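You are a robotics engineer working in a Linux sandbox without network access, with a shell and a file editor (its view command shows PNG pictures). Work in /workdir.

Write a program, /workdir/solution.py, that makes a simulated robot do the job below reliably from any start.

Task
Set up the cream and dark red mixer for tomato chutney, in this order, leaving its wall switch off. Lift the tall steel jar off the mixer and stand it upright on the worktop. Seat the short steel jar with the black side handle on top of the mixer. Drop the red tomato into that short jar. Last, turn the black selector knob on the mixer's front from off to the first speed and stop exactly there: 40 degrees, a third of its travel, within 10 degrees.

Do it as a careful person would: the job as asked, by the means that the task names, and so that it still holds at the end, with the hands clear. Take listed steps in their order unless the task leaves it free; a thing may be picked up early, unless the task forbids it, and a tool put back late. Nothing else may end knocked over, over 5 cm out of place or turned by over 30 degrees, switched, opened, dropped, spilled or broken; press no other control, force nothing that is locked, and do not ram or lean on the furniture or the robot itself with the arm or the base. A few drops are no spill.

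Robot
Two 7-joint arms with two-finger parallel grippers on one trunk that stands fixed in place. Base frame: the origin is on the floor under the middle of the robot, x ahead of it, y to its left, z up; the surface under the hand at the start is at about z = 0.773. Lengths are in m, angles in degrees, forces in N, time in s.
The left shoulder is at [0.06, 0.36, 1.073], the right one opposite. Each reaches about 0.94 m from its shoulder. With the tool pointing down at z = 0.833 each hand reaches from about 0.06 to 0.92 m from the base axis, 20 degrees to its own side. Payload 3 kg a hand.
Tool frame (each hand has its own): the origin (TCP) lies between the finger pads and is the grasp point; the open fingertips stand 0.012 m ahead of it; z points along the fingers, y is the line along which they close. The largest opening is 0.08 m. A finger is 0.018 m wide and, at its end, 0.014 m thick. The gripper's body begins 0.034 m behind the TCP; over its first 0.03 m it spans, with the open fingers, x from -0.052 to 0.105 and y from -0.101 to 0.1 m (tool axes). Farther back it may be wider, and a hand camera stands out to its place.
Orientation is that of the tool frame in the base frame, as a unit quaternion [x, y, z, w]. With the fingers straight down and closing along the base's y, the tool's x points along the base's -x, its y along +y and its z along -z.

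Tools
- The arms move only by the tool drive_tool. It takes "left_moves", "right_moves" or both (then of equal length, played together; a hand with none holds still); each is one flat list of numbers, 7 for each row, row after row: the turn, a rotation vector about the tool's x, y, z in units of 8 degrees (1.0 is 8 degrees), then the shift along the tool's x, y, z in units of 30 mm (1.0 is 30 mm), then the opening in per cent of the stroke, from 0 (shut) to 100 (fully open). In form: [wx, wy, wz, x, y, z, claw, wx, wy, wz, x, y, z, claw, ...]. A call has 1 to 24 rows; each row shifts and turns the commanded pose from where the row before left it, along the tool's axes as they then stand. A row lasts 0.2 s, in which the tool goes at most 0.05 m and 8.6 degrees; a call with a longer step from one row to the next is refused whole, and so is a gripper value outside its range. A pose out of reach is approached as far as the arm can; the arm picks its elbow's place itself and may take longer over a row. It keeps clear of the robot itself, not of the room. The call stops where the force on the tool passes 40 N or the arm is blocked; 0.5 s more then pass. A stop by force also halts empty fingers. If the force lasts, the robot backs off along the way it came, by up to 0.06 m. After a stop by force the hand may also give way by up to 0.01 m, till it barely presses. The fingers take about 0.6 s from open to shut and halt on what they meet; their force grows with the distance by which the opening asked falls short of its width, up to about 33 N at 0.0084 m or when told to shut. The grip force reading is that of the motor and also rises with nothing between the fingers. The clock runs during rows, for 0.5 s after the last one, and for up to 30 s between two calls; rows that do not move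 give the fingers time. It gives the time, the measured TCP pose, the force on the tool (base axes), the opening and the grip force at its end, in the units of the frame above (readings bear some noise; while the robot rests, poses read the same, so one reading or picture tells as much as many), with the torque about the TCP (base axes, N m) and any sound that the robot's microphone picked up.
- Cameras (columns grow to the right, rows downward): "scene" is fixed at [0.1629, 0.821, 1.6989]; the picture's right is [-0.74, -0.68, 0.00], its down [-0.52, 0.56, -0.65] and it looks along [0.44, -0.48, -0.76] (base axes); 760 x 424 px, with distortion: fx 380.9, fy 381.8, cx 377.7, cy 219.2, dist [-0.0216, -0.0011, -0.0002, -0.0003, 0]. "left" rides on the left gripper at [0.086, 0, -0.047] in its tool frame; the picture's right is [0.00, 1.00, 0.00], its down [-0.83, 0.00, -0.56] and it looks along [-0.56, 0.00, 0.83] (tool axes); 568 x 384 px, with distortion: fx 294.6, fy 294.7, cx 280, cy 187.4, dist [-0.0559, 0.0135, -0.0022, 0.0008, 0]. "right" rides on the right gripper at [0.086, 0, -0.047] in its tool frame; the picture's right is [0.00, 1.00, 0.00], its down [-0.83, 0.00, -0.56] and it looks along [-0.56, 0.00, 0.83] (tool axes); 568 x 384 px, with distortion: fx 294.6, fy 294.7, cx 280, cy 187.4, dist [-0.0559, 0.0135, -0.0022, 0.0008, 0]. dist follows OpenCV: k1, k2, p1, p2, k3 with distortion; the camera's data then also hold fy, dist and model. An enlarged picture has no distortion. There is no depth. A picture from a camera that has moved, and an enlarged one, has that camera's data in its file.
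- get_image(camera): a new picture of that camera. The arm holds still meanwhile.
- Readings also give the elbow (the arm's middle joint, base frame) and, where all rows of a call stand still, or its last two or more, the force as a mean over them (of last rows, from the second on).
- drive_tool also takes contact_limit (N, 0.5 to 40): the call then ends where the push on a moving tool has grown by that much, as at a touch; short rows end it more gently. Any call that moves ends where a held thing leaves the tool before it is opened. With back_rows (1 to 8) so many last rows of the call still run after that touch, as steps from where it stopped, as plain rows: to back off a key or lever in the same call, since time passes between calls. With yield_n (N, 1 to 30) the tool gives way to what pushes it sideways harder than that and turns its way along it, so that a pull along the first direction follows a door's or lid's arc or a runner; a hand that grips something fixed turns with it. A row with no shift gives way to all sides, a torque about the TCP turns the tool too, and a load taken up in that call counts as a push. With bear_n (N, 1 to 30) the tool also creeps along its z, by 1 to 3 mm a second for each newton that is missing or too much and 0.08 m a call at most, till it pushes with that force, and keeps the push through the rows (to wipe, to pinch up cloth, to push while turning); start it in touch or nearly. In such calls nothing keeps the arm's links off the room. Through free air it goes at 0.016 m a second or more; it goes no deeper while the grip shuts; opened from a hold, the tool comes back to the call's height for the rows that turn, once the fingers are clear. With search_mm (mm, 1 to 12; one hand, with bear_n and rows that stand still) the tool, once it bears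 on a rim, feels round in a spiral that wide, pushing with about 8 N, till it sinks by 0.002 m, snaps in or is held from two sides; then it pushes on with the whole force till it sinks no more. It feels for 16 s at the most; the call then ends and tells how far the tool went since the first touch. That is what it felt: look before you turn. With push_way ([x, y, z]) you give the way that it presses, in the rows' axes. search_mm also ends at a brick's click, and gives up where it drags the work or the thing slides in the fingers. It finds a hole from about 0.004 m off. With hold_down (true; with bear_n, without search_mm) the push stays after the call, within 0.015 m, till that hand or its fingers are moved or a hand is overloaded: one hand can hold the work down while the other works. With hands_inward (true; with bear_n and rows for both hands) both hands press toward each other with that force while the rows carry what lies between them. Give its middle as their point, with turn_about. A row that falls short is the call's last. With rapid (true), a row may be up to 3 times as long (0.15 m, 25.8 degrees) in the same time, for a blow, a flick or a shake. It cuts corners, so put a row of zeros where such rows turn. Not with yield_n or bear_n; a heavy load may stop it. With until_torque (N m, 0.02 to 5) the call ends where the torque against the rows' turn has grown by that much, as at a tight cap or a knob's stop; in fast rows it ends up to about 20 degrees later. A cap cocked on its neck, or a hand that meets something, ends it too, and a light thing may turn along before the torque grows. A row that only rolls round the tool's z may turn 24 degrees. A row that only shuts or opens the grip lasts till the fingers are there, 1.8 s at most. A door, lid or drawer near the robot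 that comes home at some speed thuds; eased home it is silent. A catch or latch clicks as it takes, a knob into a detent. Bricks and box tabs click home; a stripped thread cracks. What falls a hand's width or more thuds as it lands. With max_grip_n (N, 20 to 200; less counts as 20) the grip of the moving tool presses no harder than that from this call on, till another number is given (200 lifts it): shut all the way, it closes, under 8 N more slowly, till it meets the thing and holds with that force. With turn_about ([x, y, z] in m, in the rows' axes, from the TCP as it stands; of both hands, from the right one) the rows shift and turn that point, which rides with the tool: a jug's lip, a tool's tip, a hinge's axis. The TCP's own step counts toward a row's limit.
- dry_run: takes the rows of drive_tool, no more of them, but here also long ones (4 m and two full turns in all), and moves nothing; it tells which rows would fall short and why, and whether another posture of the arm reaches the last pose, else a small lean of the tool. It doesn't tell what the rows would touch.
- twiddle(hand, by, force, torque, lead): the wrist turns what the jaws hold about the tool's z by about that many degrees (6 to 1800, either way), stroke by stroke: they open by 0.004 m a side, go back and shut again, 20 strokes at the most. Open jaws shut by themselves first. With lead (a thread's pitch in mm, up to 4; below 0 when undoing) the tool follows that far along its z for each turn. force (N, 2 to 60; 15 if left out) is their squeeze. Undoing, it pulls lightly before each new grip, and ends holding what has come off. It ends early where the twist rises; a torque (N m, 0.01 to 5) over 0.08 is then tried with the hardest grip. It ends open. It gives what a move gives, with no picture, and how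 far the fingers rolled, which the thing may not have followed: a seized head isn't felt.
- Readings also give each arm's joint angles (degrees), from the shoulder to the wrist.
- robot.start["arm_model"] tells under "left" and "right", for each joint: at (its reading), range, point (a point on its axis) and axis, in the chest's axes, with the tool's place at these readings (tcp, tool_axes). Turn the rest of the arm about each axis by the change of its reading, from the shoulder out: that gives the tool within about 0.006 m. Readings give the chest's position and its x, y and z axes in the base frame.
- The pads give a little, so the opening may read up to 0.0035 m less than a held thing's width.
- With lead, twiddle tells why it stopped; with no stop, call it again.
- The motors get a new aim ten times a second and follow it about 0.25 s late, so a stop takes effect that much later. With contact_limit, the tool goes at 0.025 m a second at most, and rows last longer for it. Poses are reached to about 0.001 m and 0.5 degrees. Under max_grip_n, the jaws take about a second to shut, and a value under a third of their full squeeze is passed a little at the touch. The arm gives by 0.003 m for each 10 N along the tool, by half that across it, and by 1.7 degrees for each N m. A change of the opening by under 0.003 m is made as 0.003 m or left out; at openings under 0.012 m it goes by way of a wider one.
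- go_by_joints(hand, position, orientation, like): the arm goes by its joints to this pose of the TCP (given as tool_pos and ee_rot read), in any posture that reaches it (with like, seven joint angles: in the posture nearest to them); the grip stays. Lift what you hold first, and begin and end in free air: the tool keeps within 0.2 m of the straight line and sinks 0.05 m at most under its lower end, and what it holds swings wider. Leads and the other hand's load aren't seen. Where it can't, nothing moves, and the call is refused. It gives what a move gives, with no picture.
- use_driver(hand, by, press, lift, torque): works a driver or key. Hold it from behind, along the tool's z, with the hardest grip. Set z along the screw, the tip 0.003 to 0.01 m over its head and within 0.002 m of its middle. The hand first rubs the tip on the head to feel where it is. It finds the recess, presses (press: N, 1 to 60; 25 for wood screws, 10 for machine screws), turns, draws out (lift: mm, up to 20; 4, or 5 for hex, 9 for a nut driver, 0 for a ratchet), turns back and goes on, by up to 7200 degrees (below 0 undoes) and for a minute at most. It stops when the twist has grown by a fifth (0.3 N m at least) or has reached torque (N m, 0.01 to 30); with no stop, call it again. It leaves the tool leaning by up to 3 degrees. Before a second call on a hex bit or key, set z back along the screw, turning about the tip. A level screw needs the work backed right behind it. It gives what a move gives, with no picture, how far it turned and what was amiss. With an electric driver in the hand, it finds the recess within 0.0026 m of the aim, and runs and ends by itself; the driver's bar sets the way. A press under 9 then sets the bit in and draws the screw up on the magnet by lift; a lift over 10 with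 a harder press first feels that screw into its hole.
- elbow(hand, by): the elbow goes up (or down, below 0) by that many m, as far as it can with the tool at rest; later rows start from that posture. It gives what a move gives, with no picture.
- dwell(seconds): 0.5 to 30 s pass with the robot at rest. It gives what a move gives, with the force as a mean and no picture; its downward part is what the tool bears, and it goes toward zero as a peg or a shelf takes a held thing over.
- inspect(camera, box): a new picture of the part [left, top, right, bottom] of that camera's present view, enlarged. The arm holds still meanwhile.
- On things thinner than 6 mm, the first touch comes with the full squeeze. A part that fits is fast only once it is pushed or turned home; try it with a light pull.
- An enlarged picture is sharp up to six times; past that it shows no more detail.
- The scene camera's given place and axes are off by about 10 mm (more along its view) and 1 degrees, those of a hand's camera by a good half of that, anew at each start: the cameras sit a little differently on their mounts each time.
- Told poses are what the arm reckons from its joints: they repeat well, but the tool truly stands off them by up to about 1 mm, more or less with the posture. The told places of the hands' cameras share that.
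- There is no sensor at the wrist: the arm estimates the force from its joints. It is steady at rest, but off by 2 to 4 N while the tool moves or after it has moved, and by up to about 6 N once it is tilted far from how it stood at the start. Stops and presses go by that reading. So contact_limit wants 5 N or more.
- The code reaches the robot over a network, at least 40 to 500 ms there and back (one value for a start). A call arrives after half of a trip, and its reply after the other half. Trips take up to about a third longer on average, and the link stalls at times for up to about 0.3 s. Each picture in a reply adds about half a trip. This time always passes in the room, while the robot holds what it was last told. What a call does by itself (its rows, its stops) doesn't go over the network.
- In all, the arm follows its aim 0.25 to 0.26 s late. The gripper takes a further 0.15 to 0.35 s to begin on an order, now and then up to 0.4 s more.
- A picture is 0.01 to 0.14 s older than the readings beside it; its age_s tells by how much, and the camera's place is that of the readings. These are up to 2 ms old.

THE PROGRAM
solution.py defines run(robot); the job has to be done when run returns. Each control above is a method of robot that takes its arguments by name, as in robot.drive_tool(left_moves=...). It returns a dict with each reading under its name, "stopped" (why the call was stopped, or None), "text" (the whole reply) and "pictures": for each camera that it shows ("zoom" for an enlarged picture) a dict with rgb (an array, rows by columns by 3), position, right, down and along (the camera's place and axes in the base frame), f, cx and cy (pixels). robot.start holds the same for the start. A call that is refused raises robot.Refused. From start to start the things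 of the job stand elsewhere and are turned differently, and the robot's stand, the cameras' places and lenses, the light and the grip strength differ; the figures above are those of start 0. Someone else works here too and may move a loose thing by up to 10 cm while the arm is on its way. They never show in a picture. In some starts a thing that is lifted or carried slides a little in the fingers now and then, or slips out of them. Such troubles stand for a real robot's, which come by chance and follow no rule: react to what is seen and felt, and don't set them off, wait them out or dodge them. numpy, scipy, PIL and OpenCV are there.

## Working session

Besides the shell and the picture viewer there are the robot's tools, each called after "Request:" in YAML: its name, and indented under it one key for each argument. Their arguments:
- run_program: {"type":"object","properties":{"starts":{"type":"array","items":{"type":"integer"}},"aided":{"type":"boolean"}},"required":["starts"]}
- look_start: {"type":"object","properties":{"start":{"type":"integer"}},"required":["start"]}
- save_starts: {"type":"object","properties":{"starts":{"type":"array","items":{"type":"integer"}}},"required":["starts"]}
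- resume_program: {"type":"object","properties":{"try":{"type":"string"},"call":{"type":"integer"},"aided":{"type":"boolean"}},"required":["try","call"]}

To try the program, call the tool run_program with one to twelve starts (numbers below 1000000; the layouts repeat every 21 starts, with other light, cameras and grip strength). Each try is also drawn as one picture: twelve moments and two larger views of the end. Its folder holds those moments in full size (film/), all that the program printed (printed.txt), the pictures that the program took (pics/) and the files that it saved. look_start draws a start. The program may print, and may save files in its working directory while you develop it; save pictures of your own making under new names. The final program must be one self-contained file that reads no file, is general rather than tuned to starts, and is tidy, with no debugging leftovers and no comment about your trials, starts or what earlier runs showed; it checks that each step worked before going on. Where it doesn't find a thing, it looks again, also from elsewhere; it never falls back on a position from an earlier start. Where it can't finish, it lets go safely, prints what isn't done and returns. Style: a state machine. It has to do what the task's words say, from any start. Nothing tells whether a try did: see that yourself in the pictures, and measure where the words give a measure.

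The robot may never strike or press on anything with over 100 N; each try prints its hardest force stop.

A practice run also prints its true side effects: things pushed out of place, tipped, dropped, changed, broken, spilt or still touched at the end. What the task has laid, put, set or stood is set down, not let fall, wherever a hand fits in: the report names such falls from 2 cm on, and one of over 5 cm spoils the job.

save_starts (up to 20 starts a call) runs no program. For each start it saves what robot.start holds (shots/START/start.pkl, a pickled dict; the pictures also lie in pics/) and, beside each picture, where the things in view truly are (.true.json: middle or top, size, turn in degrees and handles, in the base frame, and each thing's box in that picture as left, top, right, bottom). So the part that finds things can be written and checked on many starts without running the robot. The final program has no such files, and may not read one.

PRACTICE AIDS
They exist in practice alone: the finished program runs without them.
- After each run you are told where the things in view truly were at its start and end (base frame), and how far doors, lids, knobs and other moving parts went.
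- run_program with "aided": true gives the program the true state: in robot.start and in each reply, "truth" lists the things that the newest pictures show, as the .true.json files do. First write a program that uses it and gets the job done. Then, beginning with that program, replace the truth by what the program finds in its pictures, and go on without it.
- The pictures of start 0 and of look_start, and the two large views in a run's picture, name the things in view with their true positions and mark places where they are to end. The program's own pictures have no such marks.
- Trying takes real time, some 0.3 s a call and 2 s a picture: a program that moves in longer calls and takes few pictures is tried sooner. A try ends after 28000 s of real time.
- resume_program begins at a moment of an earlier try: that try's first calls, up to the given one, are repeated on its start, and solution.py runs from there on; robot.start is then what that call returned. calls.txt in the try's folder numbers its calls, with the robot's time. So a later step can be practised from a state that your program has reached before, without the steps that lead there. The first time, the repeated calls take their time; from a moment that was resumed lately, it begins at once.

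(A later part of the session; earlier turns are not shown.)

```bash
cd /workdir && wc -l src/*.py && cat src/h_job.py
```

```text
  194 src/a_base.py
  136 src/b_view.py
  108 src/c_mixer.py
  176 src/d_things.py
  117 src/e_room.py
  170 src/f_arm.py
  111 src/g_plan.py
  321 src/h_job.py
 1333 total


# ---------------------------------------------------------------- the job

STEPS = ("stand the tall jar on the worktop", "seat the short jar on the mixer",
         "drop the tomato into the short jar", "turn the knob to the first speed")
SURVEY_LANE = vectors([-0.39, -0.32, -0.40, -0.32, -0.40, -0.32], [-0.17, -0.12, -0.05, 0.03, 0.11, 0.19], 0.0)
MOST_ATTEMPTS = 14


class Job:
    """The state machine. Each state is a method that returns the next state, or None at the end."""

    def __init__(self, robot):
        self.robot = robot
        self.arm, self.other = Arm(robot, "right"), Arm(robot, "left")
        self.mixer = self.room = self.worktop = None
        self.tall_jar = self.short_jar = self.tomato = None
        self.done = [False] * len(STEPS)
        self.plan, self.loaded, self.knob = None, False, 0.0
        self.attempts = self.crowded = 0

    def run(self):
        state = self.find_mixer
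        while state:
            trace("STATE", state.__name__)
            try:
                state = state()
            except (Setback, self.robot.Refused) as setback:
                print("Setback in %s: %s" % (state.__name__, setback))
                trace("SETBACK", setback)
                self.attempts += 1
                self.crowded = self.crowded + 1 if isinstance(setback, Crowded) else 0
                state = self.recover if self.attempts < MOST_ATTEMPTS + 3 else None
        for step, done in zip(STEPS, self.done):
            if not done:
                print("Not done: " + step)

    # -- what the states share

    @property
    def seat(self):
        return self.mixer.raised(SEAT_HEIGHT)

    def on_mixer(self, thing):
        return thing is not None and self.mixer.local(thing.origin)[2] > 0.5 * SEAT_HEIGHT

    def things(self):
        return [(MIXER_SHAPE, self.mixer), (KNOB_SHAPE, self.mixer), (TALL_SHAPE, self.tall_jar),
                (SHORT_SHAPE, self.short_jar), (TOMATO_SHAPE, self.tomato)]

    def room_without(self, *shapes):
        return self.room.plus(*(posts(shape, pose) for shape, pose in self.things() if shape not in shapes))

    def go(self, goal, arm=None):
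        arm = arm or self.arm
        before = self.mixer.place([-0.3, 0.0, 0.0])
        detours = [Pose(before + 0.46 * UP, attitude(arm.bearing(before), 80.0, arm.side * roll)) for roll in (90.0, 0.0, 170.0)]
        arm.travel(goal, self.room_without(), goal.raised(0.15), *detours)

    def look_from(self, target, distance, dip, roll, skew=0.0):
        self.arm.set_jaws(STROKE)
        self.go(viewing_pose(target, distance, self.arm.bearing(target) + skew, dip, self.arm.side * roll))
        return self.arm.look()

    def begin(self, plan):
        self.go(plan.entry)
        self.plan = plan
        self.arm.set_jaws(plan.opening)

    def take_hold(self, least, most):
        self.arm.set_jaws(0.0)
        if not least <= self.arm.width <= most:
            raise Setback("the grip missed")

    def carry(self, *poses, pace=0.03):
        self.loaded = True
        self.arm.move(*poses, pace=pace)
        if not self.arm.holding:
            raise Setback("the load was lost")

    def set_down(self, pose, slack):
        """Lowers the load onto what bears it, and tells how far over `pose` that was."""
        if not self.arm.feel(pose.raised(-slack)):
            raise Setback("the load met nothing to stand on")
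        self.arm.move(self.arm.aim.raised(0.001))
        return self.arm.pose.origin[2] - pose.origin[2]

    def let_go(self, opening, rise):
        self.arm.set_jaws(opening)
        self.loaded = False
        self.arm.move(self.arm.aim.raised(0.03), pace=0.008)
        self.arm.move(self.arm.aim.raised(rise - 0.03))
        self.plan = None

    # -- states that look

    def find_mixer(self):
        """Looks for the mixer with both hands' cameras, from elsewhere at each attempt, and picks the nearer arm."""
        arms = self.arm, self.other
        for arm in arms if self.attempts else ():
            heading = arm.side * (25.0 * (self.attempts % 3) - 15.0)
            lookout = Pose(arm.chain.shoulder + 0.44 * level(heading) + 0.2 * UP, attitude(heading, 85.0))
            arm.swing(lookout, arm.chain.solve(lookout)[0])
        self.mixer = find_mixer([arm.look() for arm in arms])
        if self.mixer is None:
            raise Setback("the mixer was not seen")
        self.room, self.tall_jar = Room(self.mixer, np.full(GRID.shape[:2], 0.33)), self.seat
        self.arm, self.other = sorted(arms, key=lambda arm: -arm.side * self.mixer.origin[1])
        return self.calibrate

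    def calibrate(self):
        """Parks the other arm, then measures the mixer's pose and how the working arm's camera sits."""
        other = self.other
        self.go(Pose(other.chain.shoulder + [0.30, 0.08 * other.side, 0.22], attitude(15.0 * other.side, 85.0)), other)
        views, sightings = [], []
        for distance, dip, roll in ((0.41, 39.0, 0.0), (0.42, 55.0, 80.0), (0.45, 64.0, 160.0)):
            views.append(self.look_from(self.mixer.place([-0.03, 0.0, 0.18]), distance, dip, roll))
            sightings.append(sight_mixer(self.arm.enlarge(views[-1], self.mixer.place([-0.05, 0.0, 0.12]), 0.10), self.mixer))
        sightings, fingers = [s for s in sightings if s], sight_fingers(views, self.arm.pose)
        if len(sightings) < 2:
            raise Setback("the mixer was not seen clearly")
        for width in (30.0, 5.0, 1.0):
            self.mixer = fit_mixer(sightings, self.mixer, width, self.arm.mount, fingers)
        trace("mixer", self.mixer.origin, self.mixer.heading, len(sightings), len(fingers), self.arm.mount)
        return self.inspect_mixer

    def inspect_mixer(self):
        """Finds out what is on the mixer."""
        views = [self.look_from(self.seat.place([0.0, 0.0, 0.09]), 0.33, dip, 172.0) for dip in (86.0, 71.0)]
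        tall = find_ring(views, TALL_RIM, self.seat, (0.01, 0.01))
        seated = find_ring(views, SHORT_RIM, self.seat, (0.012, 0.012))
        self.done[1] = seated is not None and norm(seated - self.seat.origin) < 0.008
        self.done[2] = self.done[1] and tomato_in_jar(views[0], seated)
        short = upright(seated) if self.done[1] else None
        if tall is None and short is None:
            short = fit_standing_jar(views, self.seat.raised(0.012), 0.02, 0.01, 8.0)
        trace("on mixer", tall, self.done, short and (self.seat.local(short.origin), short.tilt))
        if tall is not None or self.on_mixer(self.tall_jar):
            self.tall_jar = None if tall is None else self.seat
        self.short_jar = short and short @ upright(np.zeros(3), find_handle(views, short.origin))
        return self.survey

    def survey(self):
        """Finds out what stands on the worktop, and picks the next step."""
        shift = 0.02 * level(120.0 * self.attempts) * (self.attempts > 0)
        views = [self.look_from(self.mixer.place(station + shift), 0.55, 90.0, 172.0) for station in SURVEY_LANE]
        front, reach = self.mixer @ upright([-0.32, 0.14, 0.0]), (0.24, 0.34)
        if not self.on_mixer(self.tall_jar):
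            foot = find_ring(views, TALL_RIM, front, reach)
            self.tall_jar = None if foot is None else upright(foot, self.tall_jar.heading if self.tall_jar else 0.0)
        self.done[0] = self.tall_jar is not None and not self.on_mixer(self.tall_jar)
        if not self.on_mixer(self.short_jar):
            foot = find_ring(views, SHORT_RIM, front, reach)
            self.short_jar = None if foot is None else upright(foot, find_handle(views, foot))
        middle = None if self.done[2] else find_tomato(views, self.mixer.origin[2])
        self.tomato = None if middle is None else upright(middle - TOMATO_MIDDLE * UP)
        heights, self.worktop = relief(views, self.mixer)
        known = [post for thing in self.things() for post in posts(*thing)]
        self.room = Room(self.mixer, clutter(heights, self.mixer, known))
        trace("survey", self.done, [None if p is None else (self.mixer.local(p.origin), p.heading) for p in (self.tall_jar, self.short_jar, self.tomato)])
        if self.crowded >= 2 and self.done[0]:
            self.crowded = 0
            return self.take_tall_jar
        states = ((self.tall_jar, self.take_tall_jar), (self.short_jar, self.take_short_jar),
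                  (self.tomato, self.take_tomato), (self.mixer, self.turn_knob))
        for done, step, (thing, state) in zip(self.done, STEPS, states):
            if not done and thing is None:
                raise Setback("nothing was found to " + step)
            if not done:
                return state
        return None

    # -- states that act

    def take_tall_jar(self):
        arm, seat = self.arm, self.seat.origin
        later = [knob_plans(arm, self.room.plus(posts(MIXER_SHAPE, self.mixer)), self.mixer, FIRST_SPEED)]
        if self.short_jar:
            later.append(short_jar_plans(arm, self.room_without(TALL_SHAPE, SHORT_SHAPE), self.short_jar, seat))
        if self.tomato:
            later.append(tomato_plans(arm, self.room_without(TALL_SHAPE, SHORT_SHAPE, TOMATO_SHAPE), self.tomato.place([0, 0, TOMATO_MIDDLE]), seat))
        room = self.room_without(TALL_SHAPE)
        inland = ndimage.distance_transform_edt(self.worktop, CELL) > 0.085
        spots = self.mixer.place(GRID[::2, ::2][(inland & (np.abs(GRID[..., 1]) < 0.33))[::2, ::2]])
        spots = spots[room.distance(spots + 0.1 * UP) > 0.085]
        self.begin(tall_jar_plans(arm, room, self.tall_jar, spots, later).best(STEPS[0]))
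        arm.creep(self.plan.grip)
        self.take_hold(0.015, 0.045)
        self.carry(self.plan.lift, pace=0.012)
        return self.stand_tall_jar

    def stand_tall_jar(self):
        plan = self.plan
        self.carry(plan.over)
        height = self.set_down(plan.place, 0.012)
        trace("tall jar down", height)
        if height > 0.018:
            raise Setback("something is under the tall jar")
        self.tall_jar = plan.place @ plan.grip.inverse() @ self.tall_jar
        self.let_go(plan.opening, 0.15)
        return self.inspect_mixer

    def take_short_jar(self):
        arm = self.arm
        self.begin(short_jar_plans(arm, self.room_without(SHORT_SHAPE), self.short_jar, self.seat.origin).best(STEPS[1]))
        plan = self.plan
        for hover in (0.12, 0.05):
            arm.creep(plan.grip.raised(hover))
            seen = fit_standing_jar([arm.look()], self.short_jar, 0.006)
            if seen is None or norm(seen.origin - self.short_jar.origin) > 0.015:
                raise Setback("the short jar is no longer where it was")
            plan.grip, self.short_jar = (pose.shifted(seen.origin - self.short_jar.origin) for pose in (plan.grip, self.short_jar))
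        arm.creep(plan.grip)
        self.take_hold(0.001, 0.012)
        self.carry(plan.grip.raised(0.03), pace=0.01)
        self.carry(plan.lift)
        return self.seat_short_jar

    def seat_short_jar(self):
        arm, plan = self.arm, self.plan
        held = plan.grip.inverse() @ self.short_jar
        waiting = (plan.over @ held).origin
        self.carry(plan.over)

        def measure():
            jar = fit_held_jar(arm.look(), arm.pose, arm.pose @ held)
            if jar is None:
                raise Setback("the short jar is not in the fingers")
            trace("held", self.seat.local(jar.origin), jar.tilt, jar.heading, "moved", held.origin - arm.pose.local(jar.origin))
            return arm.pose.inverse() @ jar

        for nudge in [np.zeros(3)] * 2 + list(0.004 * level(np.array([0.0, 180.0, 90.0, 270.0]))):
            for _ in range(2):
                held = measure()
                self.carry(upright(waiting, (arm.pose @ held).heading) @ held.inverse(), pace=0.01)
            seated = upright(self.seat.origin + nudge, (arm.pose @ held).heading)
            self.carry(seated.raised(0.036) @ held.inverse(), pace=0.01)
            height = self.set_down(seated @ held.inverse(), 0.012)
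            held = measure()
            trace("short jar down", height)
            if height < 0.01 and (arm.pose @ held).tilt < 7.0:
                self.short_jar = seated
                self.let_go(0.024, 0.09)
                return self.inspect_mixer
            rise = arm.aim.raised(0.06 - height)
            self.carry(rise, rise.shifted((waiting - seated.origin) * [1, 1, 0]), pace=0.01)
        raise Setback("the short jar does not go into its seat")

    def take_tomato(self):
        arm, middle = self.arm, self.tomato.place([0, 0, TOMATO_MIDDLE])
        room = self.room_without(TOMATO_SHAPE, SHORT_SHAPE).plus(posts(HANDLE_SHAPE[1:], self.short_jar))
        self.begin(tomato_plans(arm, room, middle, self.short_jar.origin).best(STEPS[2]))
        plan = self.plan
        for hover in (0.10, 0.05):
            arm.creep(plan.grip.raised(hover))
            view = arm.look()
            seen = find_tomato([view], self.mixer.origin[2])
            if seen is None or norm(seen - middle) > 0.015:
                raise Setback("the tomato is no longer where it was")
            ray = unit(seen - view.at)
            shift = np.cross(ray, np.cross(seen - middle, ray))
            trace("tomato off by", seen - middle, shift)
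            plan.grip, middle = plan.grip.shifted(shift), middle + shift
        arm.creep(plan.grip)
        arm.grip_softly(0.058, 0.040)
        self.carry(plan.grip.raised(0.03), pace=0.01)
        self.carry(plan.lift)
        return self.drop_tomato

    def drop_tomato(self):
        arm, plan = self.arm, self.plan
        self.carry(plan.over)
        if arm.feel(plan.place) and norm(arm.pose.origin - plan.place.origin) > 0.012:
            raise Setback("the tomato met the jar's rim")
        self.tomato = None
        self.let_go(arm.opening + 0.0125, 0.08)
        return self.inspect_mixer

    def turn_knob(self):
        arm = self.arm

        def read():
            angle = read_knob(arm.enlarge(arm.look(), self.mixer.place(KNOB_FACE), 0.03), self.mixer)
            trace("knob at", angle)
            if angle is None:
                raise Setback("the knob's mark was not seen")
            return angle

        self.begin(knob_plans(arm, self.room_without(KNOB_SHAPE), self.mixer, FIRST_SPEED - self.knob).best(STEPS[3]))
        plan = self.plan
        arm.creep(plan.near)
        expected, self.knob = self.knob, read()
        if abs(self.knob - expected) < 5.0:
            arm.creep(plan.grip)
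            self.take_hold(0.025, 0.045)
            arm.move(plan.turned, pace=0.005)
            arm.set_jaws(plan.opening)
            arm.move(plan.clear, pace=0.01)
            self.knob = read()
        if abs(self.knob - FIRST_SPEED) > 6.0:
            raise Setback("the knob stands at %.0f degrees" % self.knob)
        self.let_go(plan.opening, 0.2)
        self.done[3] = True
        return None

    def recover(self):
        """Puts back what the hand still holds, lets go, draws the hand clear and looks afresh."""
        arm, plan = self.arm, self.plan
        if plan and self.loaded and arm.holding:
            arm.move(arm.aim.raised(max(plan.lift.origin[2] - arm.aim.origin[2], 0.0)), plan.lift, plan.grip.raised(0.04), pace=0.02)
            arm.feel(plan.grip)
        if plan:
            self.let_go(plan.opening, max(plan.entry.origin[2] - arm.aim.origin[2], 0.08))
        if self.attempts >= MOST_ATTEMPTS:
            return None
        return self.inspect_mixer if arm.mount.any() else self.find_mixer


def run(robot):
    Job(robot).run()
```

```bash
cd /workdir && cat src/d_things.py
```

```text
# ---------------------------------------------------------------- jars, tomato and knob
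# A jar's pose has the origin at its foot and the x axis towards its handle.

Ring = namedtuple("Ring", "radius height")
SHORT_RIM, TALL_RIM = Ring(0.055, 0.105), Ring(0.0675, 0.169)
WALL_RADIUS = 0.0500
LID_DOME = 0.189
TOMATO_RADIUS = 0.0265
TOMATO_MIDDLE = 0.0185
JAR = dict(ro=0.055, ri=0.0515, lo=0.102, li=0.104, hi=0.105, fb=0.052, ft=0.0525, fh=0.03)


def find_ring(views, ring, around, reach, step=0.0015, least=0.45):
    """The foot of the upright thing near `around` that shows this pale ring; None if there is none."""
    offsets = vectors(span(reach[0] + ring.radius, step)[:, None], span(reach[1] + ring.radius, step), 0.0)
    grid = around.place(offsets) + ring.height * UP
    spokes = vectors(span(ring.radius + 0.004, step)[:, None], span(ring.radius + 0.004, step), 0.0)
    edge = np.exp(-0.5 * ((norm(spokes) - ring.radius - 0.0005) / 0.001) ** 2)
    band = np.abs(norm(spokes) - ring.radius + 0.005) < 0.003
    scores = []
    for view in views:
        pale = blur(np.log(view.rgb.min(2) + 15.0), max(0.5 * step * view.scale(grid.mean((0, 1))), 0.5))
        slope = np.stack(np.gradient(blur(view.lay_out(pale, grid), 0.0015 / step), step), -1)
        slope = np.nan_to_num(slope / (norm(slope)[..., None] + 20.0))
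        outward = sum(cv2.filter2D(slope[..., k], -1, edge * unit(spokes)[..., k] / edge.sum()) for k in (0, 1))
        tint = np.nan_to_num(view.lay_out(np.ptp(view.rgb, axis=2) / (view.rgb.max(2) + 20.0), grid))
        scores.append(-outward - cv2.filter2D(np.maximum(tint - 0.15, 0), -1, 1.5 * band / band.sum()))
    score = np.sort(scores, 0)[-3:].mean(0)
    trace("ring", ring.radius, round(float(score.max()), 2))
    if score.max() < least:
        return None
    peak = norm(offsets - offsets.reshape(-1, 3)[score.argmax()]) < 0.005
    return around.place(np.average(offsets[peak], 0, np.maximum(score[peak] - 0.85 * score.max(), 0)))


def find_handle(views, foot):
    """The heading of the short jar's handle, from its two edges and those of the blade in line with it."""
    headings = np.arange(0.0, 360.0, 2.0)
    bars = [(np.arange(0.060, 0.095, 0.003), 0.0072, 0.088), (span(0.026, 0.002), 0.0045, 0.038)]
    score = 0.0
    for view in views:
        shade = blur(view.shade, max(0.0005 * view.scale(foot), 0.6))
        for radii, half_width, height in bars:
            sides = np.multiply.outer([half_width - 0.0015, half_width + 0.0015], [-1.0, 1.0])
            points = vectors(radii[:, None], sides[..., None, None], height)
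            inner, outer = sample(shade, view.project(upright(foot, headings).place(points)))
            left, right = np.abs(np.tanh((outer - inner) / 0.15).mean(1))
            score = score + np.sqrt(left * right) + 0.25 * (left + right)
    return headings[score.argmax()]


def outline(camera, if_facing, if_averted):
    """The outline of a band between two rings, as seen from `camera` in the band's own axes."""
    (first, tangents), (second, _) = circle(*if_facing), circle(*if_averted)
    outward = np.cross(tangents, second - first) * (if_averted.height - if_facing.height)
    return np.where((outward * (camera - first)).sum(1, keepdims=True) > 0, first, second), tangents


def rim_match(view, jars, gap):
    """How well each of many poses of the short jar puts its rolled rim on a bright band of the picture."""
    camera = jars.local(view.at).mean(0)
    outer = outline(camera, Ring(JAR['ro'], JAR['lo']), Ring(JAR['ro'], JAR['hi']))
    inner = outline(camera, Ring(JAR['ri'], JAR['hi']), Ring(JAR['ri'], JAR['li']))
    score = 0.0
    for (points, tangents), weight in ((outer, -0.55), (inner, 0.45)):
        shown = view.inside(view.project(jars[:20, None].place(points))).any(0)
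        pixels, across = view.trace(jars[:, None], (points[shown], tangents[shown]))
        seen = view.inside(pixels)
        steps = np.tanh(step_across(view.shade, pixels, across, gap) / 0.5)
        score = score + weight * (steps * seen).sum(1) / (seen.sum(1) + 2.0)
    return score


def foot_match(view, jars, gap):
    """How well each of many poses of the short jar puts its foot on the border between black and the mixer."""
    camera = jars.local(view.at).mean(0)
    points, tangents = outline(camera, Ring(JAR['fb'], 0.0), Ring(JAR['ft'], JAR['fh']))
    near = np.abs(wrap(bearing(points) - bearing(camera))) < 45.0
    pixels, across = view.trace(jars[:, None], (points[near], tangents[near]))
    light = np.log(np.clip(view.rgb[..., 0] + view.red, 30.0, 140.0))
    return np.tanh(step_across(light, pixels, across, gap) / 0.8).mean(1)


def search(rate, spread, count):
    """The numbers that `rate` likes best, and their score, by a random search that narrows down."""
    random = np.random.default_rng(0)
    trials = random.normal(0.0, spread, (count, len(spread)))
    for gap in np.geomspace(3.5, 1.3, 16):
        score = rate(trials, gap)
        best = trials[np.argsort(-score)[:60]]
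        steps = random.multivariate_normal(0 * best[0], 0.6 * np.cov(best.T) + np.diag(spread) ** 2 / 2000.0, 600)
        trials = np.r_[best, best[random.integers(30, size=len(steps))] + steps]
    return best[:10].mean(0), score.max()


def fit_held_jar(view, tool, guess):
    """The pose of the short jar over the mixer, where it may have slid and swung in the fingers; None if unseen."""
    across, axis = tool.axes[:, 1], guess.axes[:, 2]
    along = unit(np.cross(across, axis))

    def moved(x):
        swing = turn(across, x[..., 0]) @ turn(along, x[..., 1])
        return guess.shifted(x[..., 2:] @ [axis, along, across]).turned(swing, tool.origin)

    def rate(trials, gap):
        jars = moved(trials)
        wall, lean = norm(jars.local(tool.origin)[:, :2]) - WALL_RADIUS, jars.axes[..., 2] @ across
        strain = (wall / 0.002) ** 2 + (lean / 0.08) ** 2
        return rim_match(view, jars, 2.0 * gap) + foot_match(view, jars, 1.2 * gap) - 0.02 * strain

    x, score = search(rate, [9.0, 3.5, 0.008, 0.005, 0.001], 20000)
    trace("fit", score, rim_match(view, moved(x)[None], 2.6), foot_match(view, moved(x)[None], 1.5))
    return moved(x) if score > 0.6 else None


def fit_standing_jar(views, guess, reach, rise=0.0005, tilt=0.3):
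    """The pose of the short jar by its rim, about as far from `guess` as the other figures say; None if unseen."""
    def moved(x):
        swing = turn([1, 0, 0], x[..., 3]) @ turn([0, 1, 0], x[..., 4])
        return guess.turned(swing, guess.place(SHORT_RIM.height * UP)).shifted(x[..., :3])

    def rate(trials, gap):
        return np.mean([rim_match(view, moved(trials), gap) for view in views], 0) - 0.0001 * moved(trials).tilt ** 2

    x, score = search(rate, [reach, reach, rise, tilt, tilt], 6000)
    trace("standing", score, x)
    return moved(x) if score > 0.35 else None


def tomato_red(view):
    red, green, blue = np.moveaxis(blur(view.rgb, 0.8), -1, 0)
    return (red > 1.55 * np.maximum(green, blue) + 8.0) & (np.abs(green - blue - 0.06 * red) < 0.17 * red)


def find_tomato(views, worktop):
    """The middle of the round red patch of a tomato's size on which most views agree; None if there is none."""
    found = []
    for view in views:
        mask = ndimage.binary_opening(ndimage.binary_fill_holes(tomato_red(view)), iterations=2)
        for contour in cv2.findContours(mask.astype(np.uint8), cv2.RETR_EXTERNAL, cv2.CHAIN_APPROX_NONE)[0]:
            rays = view.rays(cv2.convexHull(contour).astype(float))
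            axis = unit(np.linalg.lstsq(rays, np.ones(len(rays)), rcond=None)[0])
            distance = (worktop + TOMATO_MIDDLE - view.at[2]) / min(axis[2], -1e-3)
            radii = distance * norm(np.cross(rays, axis)) / TOMATO_RADIUS
            if len(radii) >= 8 and abs(radii.mean() - 1.0) < 0.2 and radii.std() < 0.12:
                found.append(view.at + distance * axis)
    found = np.reshape(found, (-1, 3))
    together = norm(found[:, None] - found) < 0.008
    if not len(found) or together.sum(1).max() < min(2, len(views)):
        return None
    return found[together[together.sum(1).argmax()]].mean(0)


def tomato_in_jar(view, foot):
    x, y = span(0.036, 0.002)[:, None], span(0.036, 0.002)
    red = view.lay_out((view.red > 0.25 * view.rgb[..., 0] + 6.0).astype(np.float32), foot + vectors(x, y, 0.06))
    trace("red share", np.nan_to_num(red)[np.hypot(x, y) < 0.036].mean())
    return np.nan_to_num(red)[np.hypot(x, y) < 0.036].mean() > 0.08


def read_knob(view, mixer):
    """Degrees by which the white mark on the knob's face is turned clockwise from upright; None if unseen."""
    face = vectors(0.0, span(0.02, 0.0002)[:, None], span(0.02, 0.0002))
    pale, hub = np.nan_to_num(view.lay_out(view.rgb.min(2), mixer.place(KNOB_FACE + face))), norm(face) < 0.009
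    labels, _ = ndimage.label(pale > 0.45 * pale[hub].max() + 0.55 * np.median(pale[hub]) + 5.0)
    if not labels[hub].any():
        return None
    mark = face[labels == 1 + np.bincount(labels[hub])[1:].argmax()]
    _, sizes, ways = np.linalg.svd((mark - mark.mean(0)) / np.sqrt(len(mark)), full_matrices=False)
    trace("mark", len(mark), sizes, mark.mean(0))
    if len(mark) < 60 or not 0.0025 < sizes[0] < 0.005 or sizes[1] > 0.0014:
        return None
    way = ways[0] * np.sign(ways[0] @ mark.mean(0))
    return np.degrees(np.arctan2(-way[1], way[2]))
```

```bash
cd /workdir && cat src/a_base.py src/b_view.py src/c_mixer.py
```

```text
import copy
from collections import namedtuple
from types import SimpleNamespace

import cv2
import numpy as np
from scipy import ndimage
from scipy.optimize import least_squares
from scipy.spatial.transform import Rotation

UP = np.array([0.0, 0.0, 1.0])
ROUGH_WORKTOP = 0.773
STROKE = 0.08
CAMERA_AT = np.array([0.086, 0.0, -0.047])
CAMERA_TILT = 34.2


# ---------------------------------------------------------------- geometry

def turn(axis, degrees):
    """Rotation matrices about a unit axis; axes and angles broadcast."""
    vector = np.radians(degrees)[..., None] * np.asarray(axis, float)
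    matrix = Rotation.from_rotvec(vector.reshape(-1, 3)).as_matrix()
    return matrix.reshape(vector.shape + (3,))


def attitude(heading, pitch, roll=0.0):
    """Tool axes for fingers that point `pitch` below level; at roll 180 the camera is on top."""
    return turn(UP, heading) @ turn([0, 1, 0], np.add(pitch, 90.0)) @ turn(UP, roll)


def level(heading):
    angle = np.radians(heading)
    return np.stack([np.cos(angle), np.sin(angle), 0 * angle], -1)


def bearing(vector):
    return np.degrees(np.arctan2(vector[..., 1], vector[..., 0]))


def wrap(degrees):
    return (degrees + 180.0) % 360.0 - 180.0


def norm(vector):
    return np.linalg.norm(vector, axis=-1)


def unit(vector):
    return vector / np.maximum(norm(vector), 1e-9)[..., None]


def rotation_vector(matrix):
    return Rotation.from_matrix(np.array(matrix).reshape(-1, 3, 3)).as_rotvec().reshape(matrix.shape[:-1])


def combinations(*axes):
    return [grid.ravel() for grid in np.meshgrid(*axes, indexing="ij")]


def span(half, step):
    return step * np.arange(-round(half / step), round(half / step) + 1)


def vectors(x, y, z):
    return np.stack(np.broadcast_arrays(x, y, z), -1).astype(float)


class Pose:
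    """An origin and three axes (as columns); both may be stacks of many."""

    def __init__(self, origin, axes):
        shape = np.broadcast_shapes(np.shape(origin)[:-1], np.shape(axes)[:-2])
        self.origin = np.broadcast_to(np.asarray(origin, float), shape + (3,))
        self.axes = np.broadcast_to(axes, shape + (3, 3))

    def __getitem__(self, index):
        return Pose(self.origin[index], self.axes[index])

    def __matmul__(self, other):
        return Pose(self.place(other.origin), self.axes @ other.axes)

    @property
    def heading(self):
        return bearing(self.axes[..., 0])

    @property
    def tilt(self):
        return np.degrees(np.arccos(np.clip(self.axes[..., 2, 2], -1.0, 1.0)))

    def place(self, local):
        return self.origin + np.einsum("...ij,...j->...i", self.axes, np.asarray(local, float))

    def local(self, points):
        return np.einsum("...ji,...j->...i", self.axes, points - self.origin)

    def inverse(self):
        return Pose(self.local(np.zeros(3)), np.swapaxes(self.axes, -1, -2))

    def shifted(self, shift):
        return Pose(self.origin + shift, self.axes)

    def raised(self, height):
        return self.shifted(vectors(0.0, 0.0, height))

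    def turned(self, rotation, pivot):
        return Pose(pivot, rotation) @ self.shifted(-pivot)

    def towards(self, other, part):
        twist = np.degrees(rotation_vector(other.axes @ np.swapaxes(self.axes, -1, -2)))
        return Pose(self.origin + part * (other.origin - self.origin),
                    turn(unit(twist), part * norm(twist)) @ self.axes)


def upright(foot, heading=0.0):
    return Pose(foot, turn(UP, heading))


def viewing_pose(target, distance, heading, dip, roll):
    """The tool pose whose camera looks at `target` from `distance` away, `dip` below level."""
    camera = attitude(heading, dip, roll)
    axes = camera @ turn([0, 1, 0], CAMERA_TILT)
    return Pose(target - np.asarray(distance)[..., None] * camera[..., 2] - axes @ CAMERA_AT, axes)


# ---------------------------------------------------------------- arm model

class Chain:
    """Kinematics of one arm, for many postures at once (radians)."""

    def __init__(self, start, hand):
        model = start["arm_model"][hand]
        chest, origin = np.array(start["chest axes"]), np.array(start["chest position"])
        self.zero = np.radians(model["at"])
        self.low, self.high = np.radians(model["range"]).T
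        self.points = np.array(model["point"]) @ chest + origin
        self.axes = unit(np.array(model["axis"]) @ chest)
        self.tcp = np.array(model["tcp"]) @ chest + origin
        self.tool = (np.array(model["tool_axes"]) @ chest).T
        self.shoulder = self.points[0]

    def forward(self, q):
        """The tool's pose, and a point and the axis of each joint."""
        steps = turn(self.axes, np.degrees(q - self.zero))
        spin, shift = np.broadcast_to(np.eye(3), q.shape[:-1] + (3, 3)), 0.0
        points, axes = [], []
        for i, point in enumerate(self.points):
            points.append(spin @ point + shift)
            axes.append(spin @ self.axes[i])
            spin = spin @ steps[..., i, :, :]
            shift = points[-1] - spin @ point
        return Pose(spin @ self.tcp + shift, spin @ self.tool), np.stack(points, -2), np.stack(axes, -2)

    def approach(self, q, goal, rounds, tidy=0.0):
        """Least joint motion towards the poses; `tidy` also draws the elbow upright."""
        for _ in range(rounds):
            tool, points, spins = self.forward(q)
            twist = rotation_vector(goal.axes @ np.swapaxes(tool.axes, -1, -2))
            error = np.concatenate([goal.origin - tool.origin, 0.2 * twist], -1)
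            columns = np.concatenate([np.cross(spins, tool.origin[..., None, :] - points), 0.2 * spins], -1)
            jacobian = np.swapaxes(columns, -1, -2)
            wish = -tidy * q * [0, 0, 1, 0, 0, 0, 0]
            rest = error[..., None] - jacobian @ wish[..., None]
            step = wish + (columns @ np.linalg.solve(jacobian @ columns + 1e-4 * np.eye(6), rest))[..., 0]
            step /= np.maximum(1.0, np.abs(step).max(-1, keepdims=True) / 0.5)
            q = np.clip(q + step, self.low, self.high)
        return q, norm(error)

    def ease(self, q, error=0.0):
        """Degrees left to the nearest joint stop, straight elbow or straight wrist."""
        room = np.degrees(np.minimum(q - self.low, self.high - q).min(-1))
        room = np.minimum(room, np.degrees(q[..., 3]) - 27.0)
        room = np.minimum(room, np.degrees(q[..., 5]))
        return np.where(error < 0.002, room, -90.0)

    def solve(self, goal):
        """The easiest elbow-up posture for each pose, and its ease."""
        q = np.zeros((3,) + goal.origin.shape[:-1] + (7,)) + np.radians([0.0, 10, 0, 100, 0, 70, 0])
        q[..., 0] = self.axes[0, 2] * np.radians(bearing(goal.origin - self.shoulder))
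        q.T[6] = np.radians([-170.0, -70.0, 30.0])
        q, _ = self.approach(q, goal, 14, tidy=0.7)
        q, error = self.approach(q, goal, 4)
        ease = self.ease(q, error)
        return np.choose(ease.argmax(0)[..., None], q), ease.max(0)

    def follow(self, path):
        """Postures along a list of poses, and the least ease on the way."""
        q, ease = self.solve(path[0])
        postures = []
        for goal in path:
            q, error = self.approach(q, goal, 4)
            postures.append(q)
            ease = np.minimum(ease, self.ease(q, error))
        return np.array(postures), ease


# ---------------------------------------------------------------- pictures

class View:
    """A picture and its camera. `mount` (turn, shift) corrects how the camera sits."""

    def __init__(self, picture, mount):
        self.rgb = np.asarray(picture["rgb"], np.float32)
        self.told_at = np.array(picture["position"], float)
        self.told_axes = np.array([picture[name] for name in ("right", "down", "along")], float)
        self.focal = np.array([picture["f"], picture.get("fy", picture["f"])], float)
        self.middle = np.array([picture["cx"], picture["cy"]], float)
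        self.lens = np.array(picture.get("dist", np.zeros(5)), float)
        self.size = np.array(self.rgb.shape[1::-1])
        self.mount = mount
        self.grey = self.rgb.mean(2)
        spread = np.ptp(self.rgb, axis=2) / (self.rgb.max(2) + 1.0)
        neutral = (spread < 0.35) & (self.grey > 25) & (self.grey < 240)
        cast = self.rgb[neutral].mean(0) if neutral.any() else np.ones(3)
        self.rgb = self.rgb * (cast.mean() / cast).astype(np.float32)
        self.red = self.rgb[..., 0] - self.rgb[..., 1]
        self.shade = np.log(self.grey + 15.0)

    def camera(self, mount=None):
        mount = self.mount if mount is None else mount
        axes = Rotation.from_rotvec(mount[:3]).as_matrix() @ self.told_axes
        return self.told_at + mount[3:] @ self.told_axes, axes

    @property
    def at(self):
        return self.camera()[0]

    def project(self, points, mount=None):
        at, axes = self.camera(mount)
        local = (points - at) @ axes.T
        depth = np.maximum(local[..., 2], 1e-3)
        x, y = np.clip(local[..., 0] / depth, -1.6, 1.6), np.clip(local[..., 1] / depth, -1.6, 1.6)
        k1, k2, p1, p2, k3 = self.lens
        r = x * x + y * y
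        radial = 1 + r * (k1 + r * (k2 + r * k3))
        bent = [x * radial + 2 * p1 * x * y + p2 * (r + 2 * x * x),
                y * radial + p1 * (r + 2 * y * y) + 2 * p2 * x * y]
        return self.middle + self.focal * np.stack(bent, -1)

    def rays(self, pixels):
        flat = (np.reshape(pixels, (-1, 1, 2)) - self.middle) / self.focal
        flat = cv2.undistortPoints(flat, np.eye(3), self.lens)[:, 0]
        return unit(np.c_[flat, np.ones(len(flat))] @ self.camera()[1])

    def scale(self, point):
        """Pixels to the metre at a point."""
        at, axes = self.camera()
        return self.focal[0] / max((point - at) @ axes[2], 0.02)

    def inside(self, pixels, border=2):
        return ((pixels >= border) & (pixels <= self.size - 1 - border)).all(-1)

    def lay_out(self, image, points):
        """The image's values at a grid of points; NaN where they are out of sight."""
        pixels = self.project(points).astype(np.float32)
        return cv2.remap(image, pixels, None, cv2.INTER_LINEAR, borderValue=np.nan)

    def trace(self, pose, edges):
        """Pixels of a thing's edges (points, tangents), and the way across them from left to right."""
        points, tangents = edges
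        pixels = self.project(pose.place(points))
        along = unit(self.project(pose.place(points + 1e-4 * tangents)) - pixels)
        return pixels, np.stack([-along[..., 1], along[..., 0]], -1)


def sample(image, pixels):
    return ndimage.map_coordinates(image, [pixels[..., 1], pixels[..., 0]], order=1, mode="nearest")


def blur(image, sigma):
    return cv2.GaussianBlur(image, (0, 0), sigma)


def step_across(image, pixels, across, gap):
    """How much an image rises over edges, between `gap` pixels before and behind them."""
    smooth = blur(image, 0.4 * gap)
    return sample(smooth, pixels + gap * across) - sample(smooth, pixels - gap * across)


def circle(radius, height, count=72):
    """Points of a level circle about the z axis, with their tangents."""
    around = np.arange(count) * 360.0 / count
    return radius * level(around) + height * UP, level(around + 90.0)


def line(start, end, count):
    return np.linspace(start, end, count), np.tile(unit(np.subtract(end, start)), (count, 1))


def joined(curves):
    return [np.concatenate(part) for part in zip(*curves)]


def rise(image, sections):
    slope = ndimage.gaussian_filter1d(sample(image, sections), 2.0, order=1, mode="nearest")
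    return np.maximum(slope, 0.0)


def dark_to_light(view, sections):
    return rise(view.grey, sections)


def red_to_cream(view, sections):
    return np.sqrt(rise(view.rgb[..., 1], sections) * rise(-view.red, sections))


class Sighting:
    """Where one picture shows a thing's edges, looked for within `reach` of where `pose` has them."""

    def __init__(self, view, pose, edges, reach, change, tolerance):
        pixels, across = view.trace(pose, edges)
        scale = view.scale(pose.place(edges[0].mean(0)))
        offsets = span(max(reach * scale, 3.0), 0.5)
        response = change(view, pixels[:, None] + offsets[:, None] * across[:, None])
        best = response[:, 1:-1].argmax(1) + 1
        before, top, after = (response[np.arange(len(best)), best + k] for k in (-1, 0, 1))
        part = np.clip(0.5 * (after - before) / np.maximum(2 * top - before - after, 1e-6), -1, 1)
        pixels = pixels + (offsets[best] + 0.5 * part)[:, None] * across
        clear = (top > 2.0) & (top >= before) & (top >= after) & view.inside(pixels, 4)
        self.view, self.pose, self.noise = view, pose, max(tolerance * scale, 0.5)
        self.points, self.pixels, self.across = edges[0][clear], pixels[clear], across[clear]

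    def misfit(self, pose, mount=None):
        offset = self.view.project(pose.place(self.points), mount) - self.pixels
        return (offset * self.across).sum(1) / self.noise


def tame(misfit, width):
    """Misfits squashed so that least squares pays little heed to outliers."""
    return np.sign(misfit) * width * np.sqrt(np.log1p((misfit / width) ** 2))


# ---------------------------------------------------------------- the mixer
# Its pose has the origin at its foot and the x axis from its front to its back.

SEAT_HEIGHT = 0.160
SEAT_RADIUS = 0.056
COLLAR_RADIUS = 0.0678
COLLAR_TOP = 0.182
KNOB = np.array([-0.121, 0.0, 0.068])
KNOB_FACE = np.array([-0.126, 0.0, 0.068])
DIM = dict(cr=0.0679, ch=0.1595, br=0.1011, bp=2.7567, bh=0.0321, d1r=0.0301, d1x=-0.0933, d2r=0.0292, d2x=-0.0995, fx=0.0081, fi=0.0506, fo=0.0557, ft=0.0101, s0=0.0565, s1=0.0633)


def mixer_borders(view, mixer):
    """The mixer's borders that face the camera, each with red on its left and cream on its right."""
    D = DIM
    collar, collar_way = circle(D['cr'], D['ch'])
    square, _ = circle(1.0, 0.0)
    band = D['br'] * square / (np.abs(square) ** D['bp']).sum(1, keepdims=True) ** (1 / D['bp'])
    band_way = unit(np.roll(band, 1, 0) - np.roll(band, -1, 0))
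    spoke = circle(1.0, 0.0, 36)[0][:, ::-1]
    dial_way = np.cross([-1, 0, 0], spoke)
    points, tangents, facing = joined([(collar, collar_way, np.cross(collar_way, UP)),
                                       (band + D['bh'] * UP, band_way, np.cross(UP, band_way)),
                                       (D['d1r'] * spoke + [D['d1x'], 0, KNOB[2]], dial_way, spoke),
                                       (D['d2r'] * spoke + [D['d2x'], 0, KNOB[2]], dial_way, -spoke)])
    seen = (facing * unit(mixer.local(view.at) - points)).sum(1) > 0.12
    return points[seen], tangents[seen]


def match_mixer(view, guess, reach, step, turns):
    """The mixer pose on a grid round `guess` that suits the picture best, and its score."""
    shifts = vectors(*combinations(span(reach[0], step), span(reach[1], step)), 0.0)
    gap = max(1.5, 0.7 * step * view.scale(guess.origin))
    best = guess, 0.0
    for extra in turns:
        mixer = upright(guess.origin, guess.heading + extra)
        pixels, across = view.trace(mixer.shifted(shifts[:, None]), mixer_borders(view, mixer))
        change = np.minimum(-step_across(view.red, pixels, across, gap) / 25.0,
                            step_across(view.rgb[..., 1], pixels, across, gap) / 60.0)
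        score = (np.clip(change, 0, 1) * view.inside(pixels)).mean(1)
        if score.max() > best[1]:
            best = mixer.shifted(shifts[score.argmax()]), score.max()
    return best


def fit_mixer(sightings, guess, width, mount=None, fingers=()):
    """The mixer pose that suits the sightings; given a `mount`, that is calibrated as well."""
    def mixer_at(x):
        return upright(guess.origin + 0.01 * x[:3], guess.heading + 5.0 * x[3])

    def misfits(x):
        trial = None if mount is None else 0.007 * x[4:]
        edges = [s.misfit(mixer_at(x), trial) for s in sightings] + [s.misfit(s.pose, trial) for s in fingers]
        return np.concatenate([tame(np.concatenate(edges), width), 0.3 * x[:4], 2.0 * x[4:]])

    x = least_squares(misfits, np.zeros(4) if mount is None else np.r_[np.zeros(4), mount / 0.007]).x
    if mount is not None:
        mount[:] = 0.007 * x[4:]
    return mixer_at(x)


def sight_mixer(view, guess):
    """The mixer's borders and pose in one picture, near `guess`; None if they are not there."""
    mixer, _ = match_mixer(view, guess, (0.12, 0.12), 0.008, [0])
    mixer, _ = match_mixer(view, mixer, (0.012, 0.012), 0.003, span(20, 4))
    for reach in (0.006, 0.004, 0.003):
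        sighting = Sighting(view, mixer, mixer_borders(view, mixer), reach, red_to_cream, 0.0005)
        mixer = sighting.pose = fit_mixer([sighting], mixer, 3.0)
    return sighting if (np.abs(sighting.misfit(mixer)) < 3.0).sum() >= 30 else None


def find_mixer(views):
    """A first pose of the mixer from any pictures that may show it."""
    ahead = upright([0.8, 0.0, ROUGH_WORKTOP])
    matches = [(*match_mixer(view, ahead, (0.3, 0.75), 0.012, [0]), view) for view in views]
    for mixer, score, view in sorted(matches, key=lambda match: -match[1]):
        sighting = sight_mixer(view, mixer) if score > 0.15 else None
        if sighting:
            return sighting.pose
    return None


def finger_edges(side):
    """The outline of an open finger's light back in the tool's axes, with the light on its right."""
    D = DIM; x = D['fx']
    points, tangents = joined([line([x, D['fi'], -0.002], [x, D['fi'], 0.010], 12),
                               line([x, 0.0502, D['ft']], [x, 0.0528, D['ft']], 8),
                               line([x, D['fo'], 0.010], [x, D['fo'], -0.001], 12),
                               line([x, D['s0'], -0.005], [x, D['s1'], -0.015], 10)])
    return points * [1, side, 1], side * tangents * [1, side, 1]


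def sight_fingers(views, tool):
    """Both open fingers, against the darkest background that the views offer; `tool` goes with the last."""
    view = copy.copy(views[-1])
    view.grey = np.min([each.grey for each in views], 0)
    shifts = vectors(0.0, *combinations(span(0.016, 0.0008), span(0.024, 0.0008)))
    trials = Pose(tool.place(shifts), tool.axes)
    sightings = []
    for edges in map(finger_edges, (-1, 1)):
        pixels, across = view.trace(trials[:, None], edges)
        score = (np.tanh(step_across(view.grey, pixels, across, 3.0) / 25.0) * view.inside(pixels)).mean(1)
        if score.max() > 0.6:
            sightings.append(Sighting(view, trials[score.argmax()], edges, 0.0012, dark_to_light, 0.0002))
            sightings[-1].pose = tool
    return sightings
```

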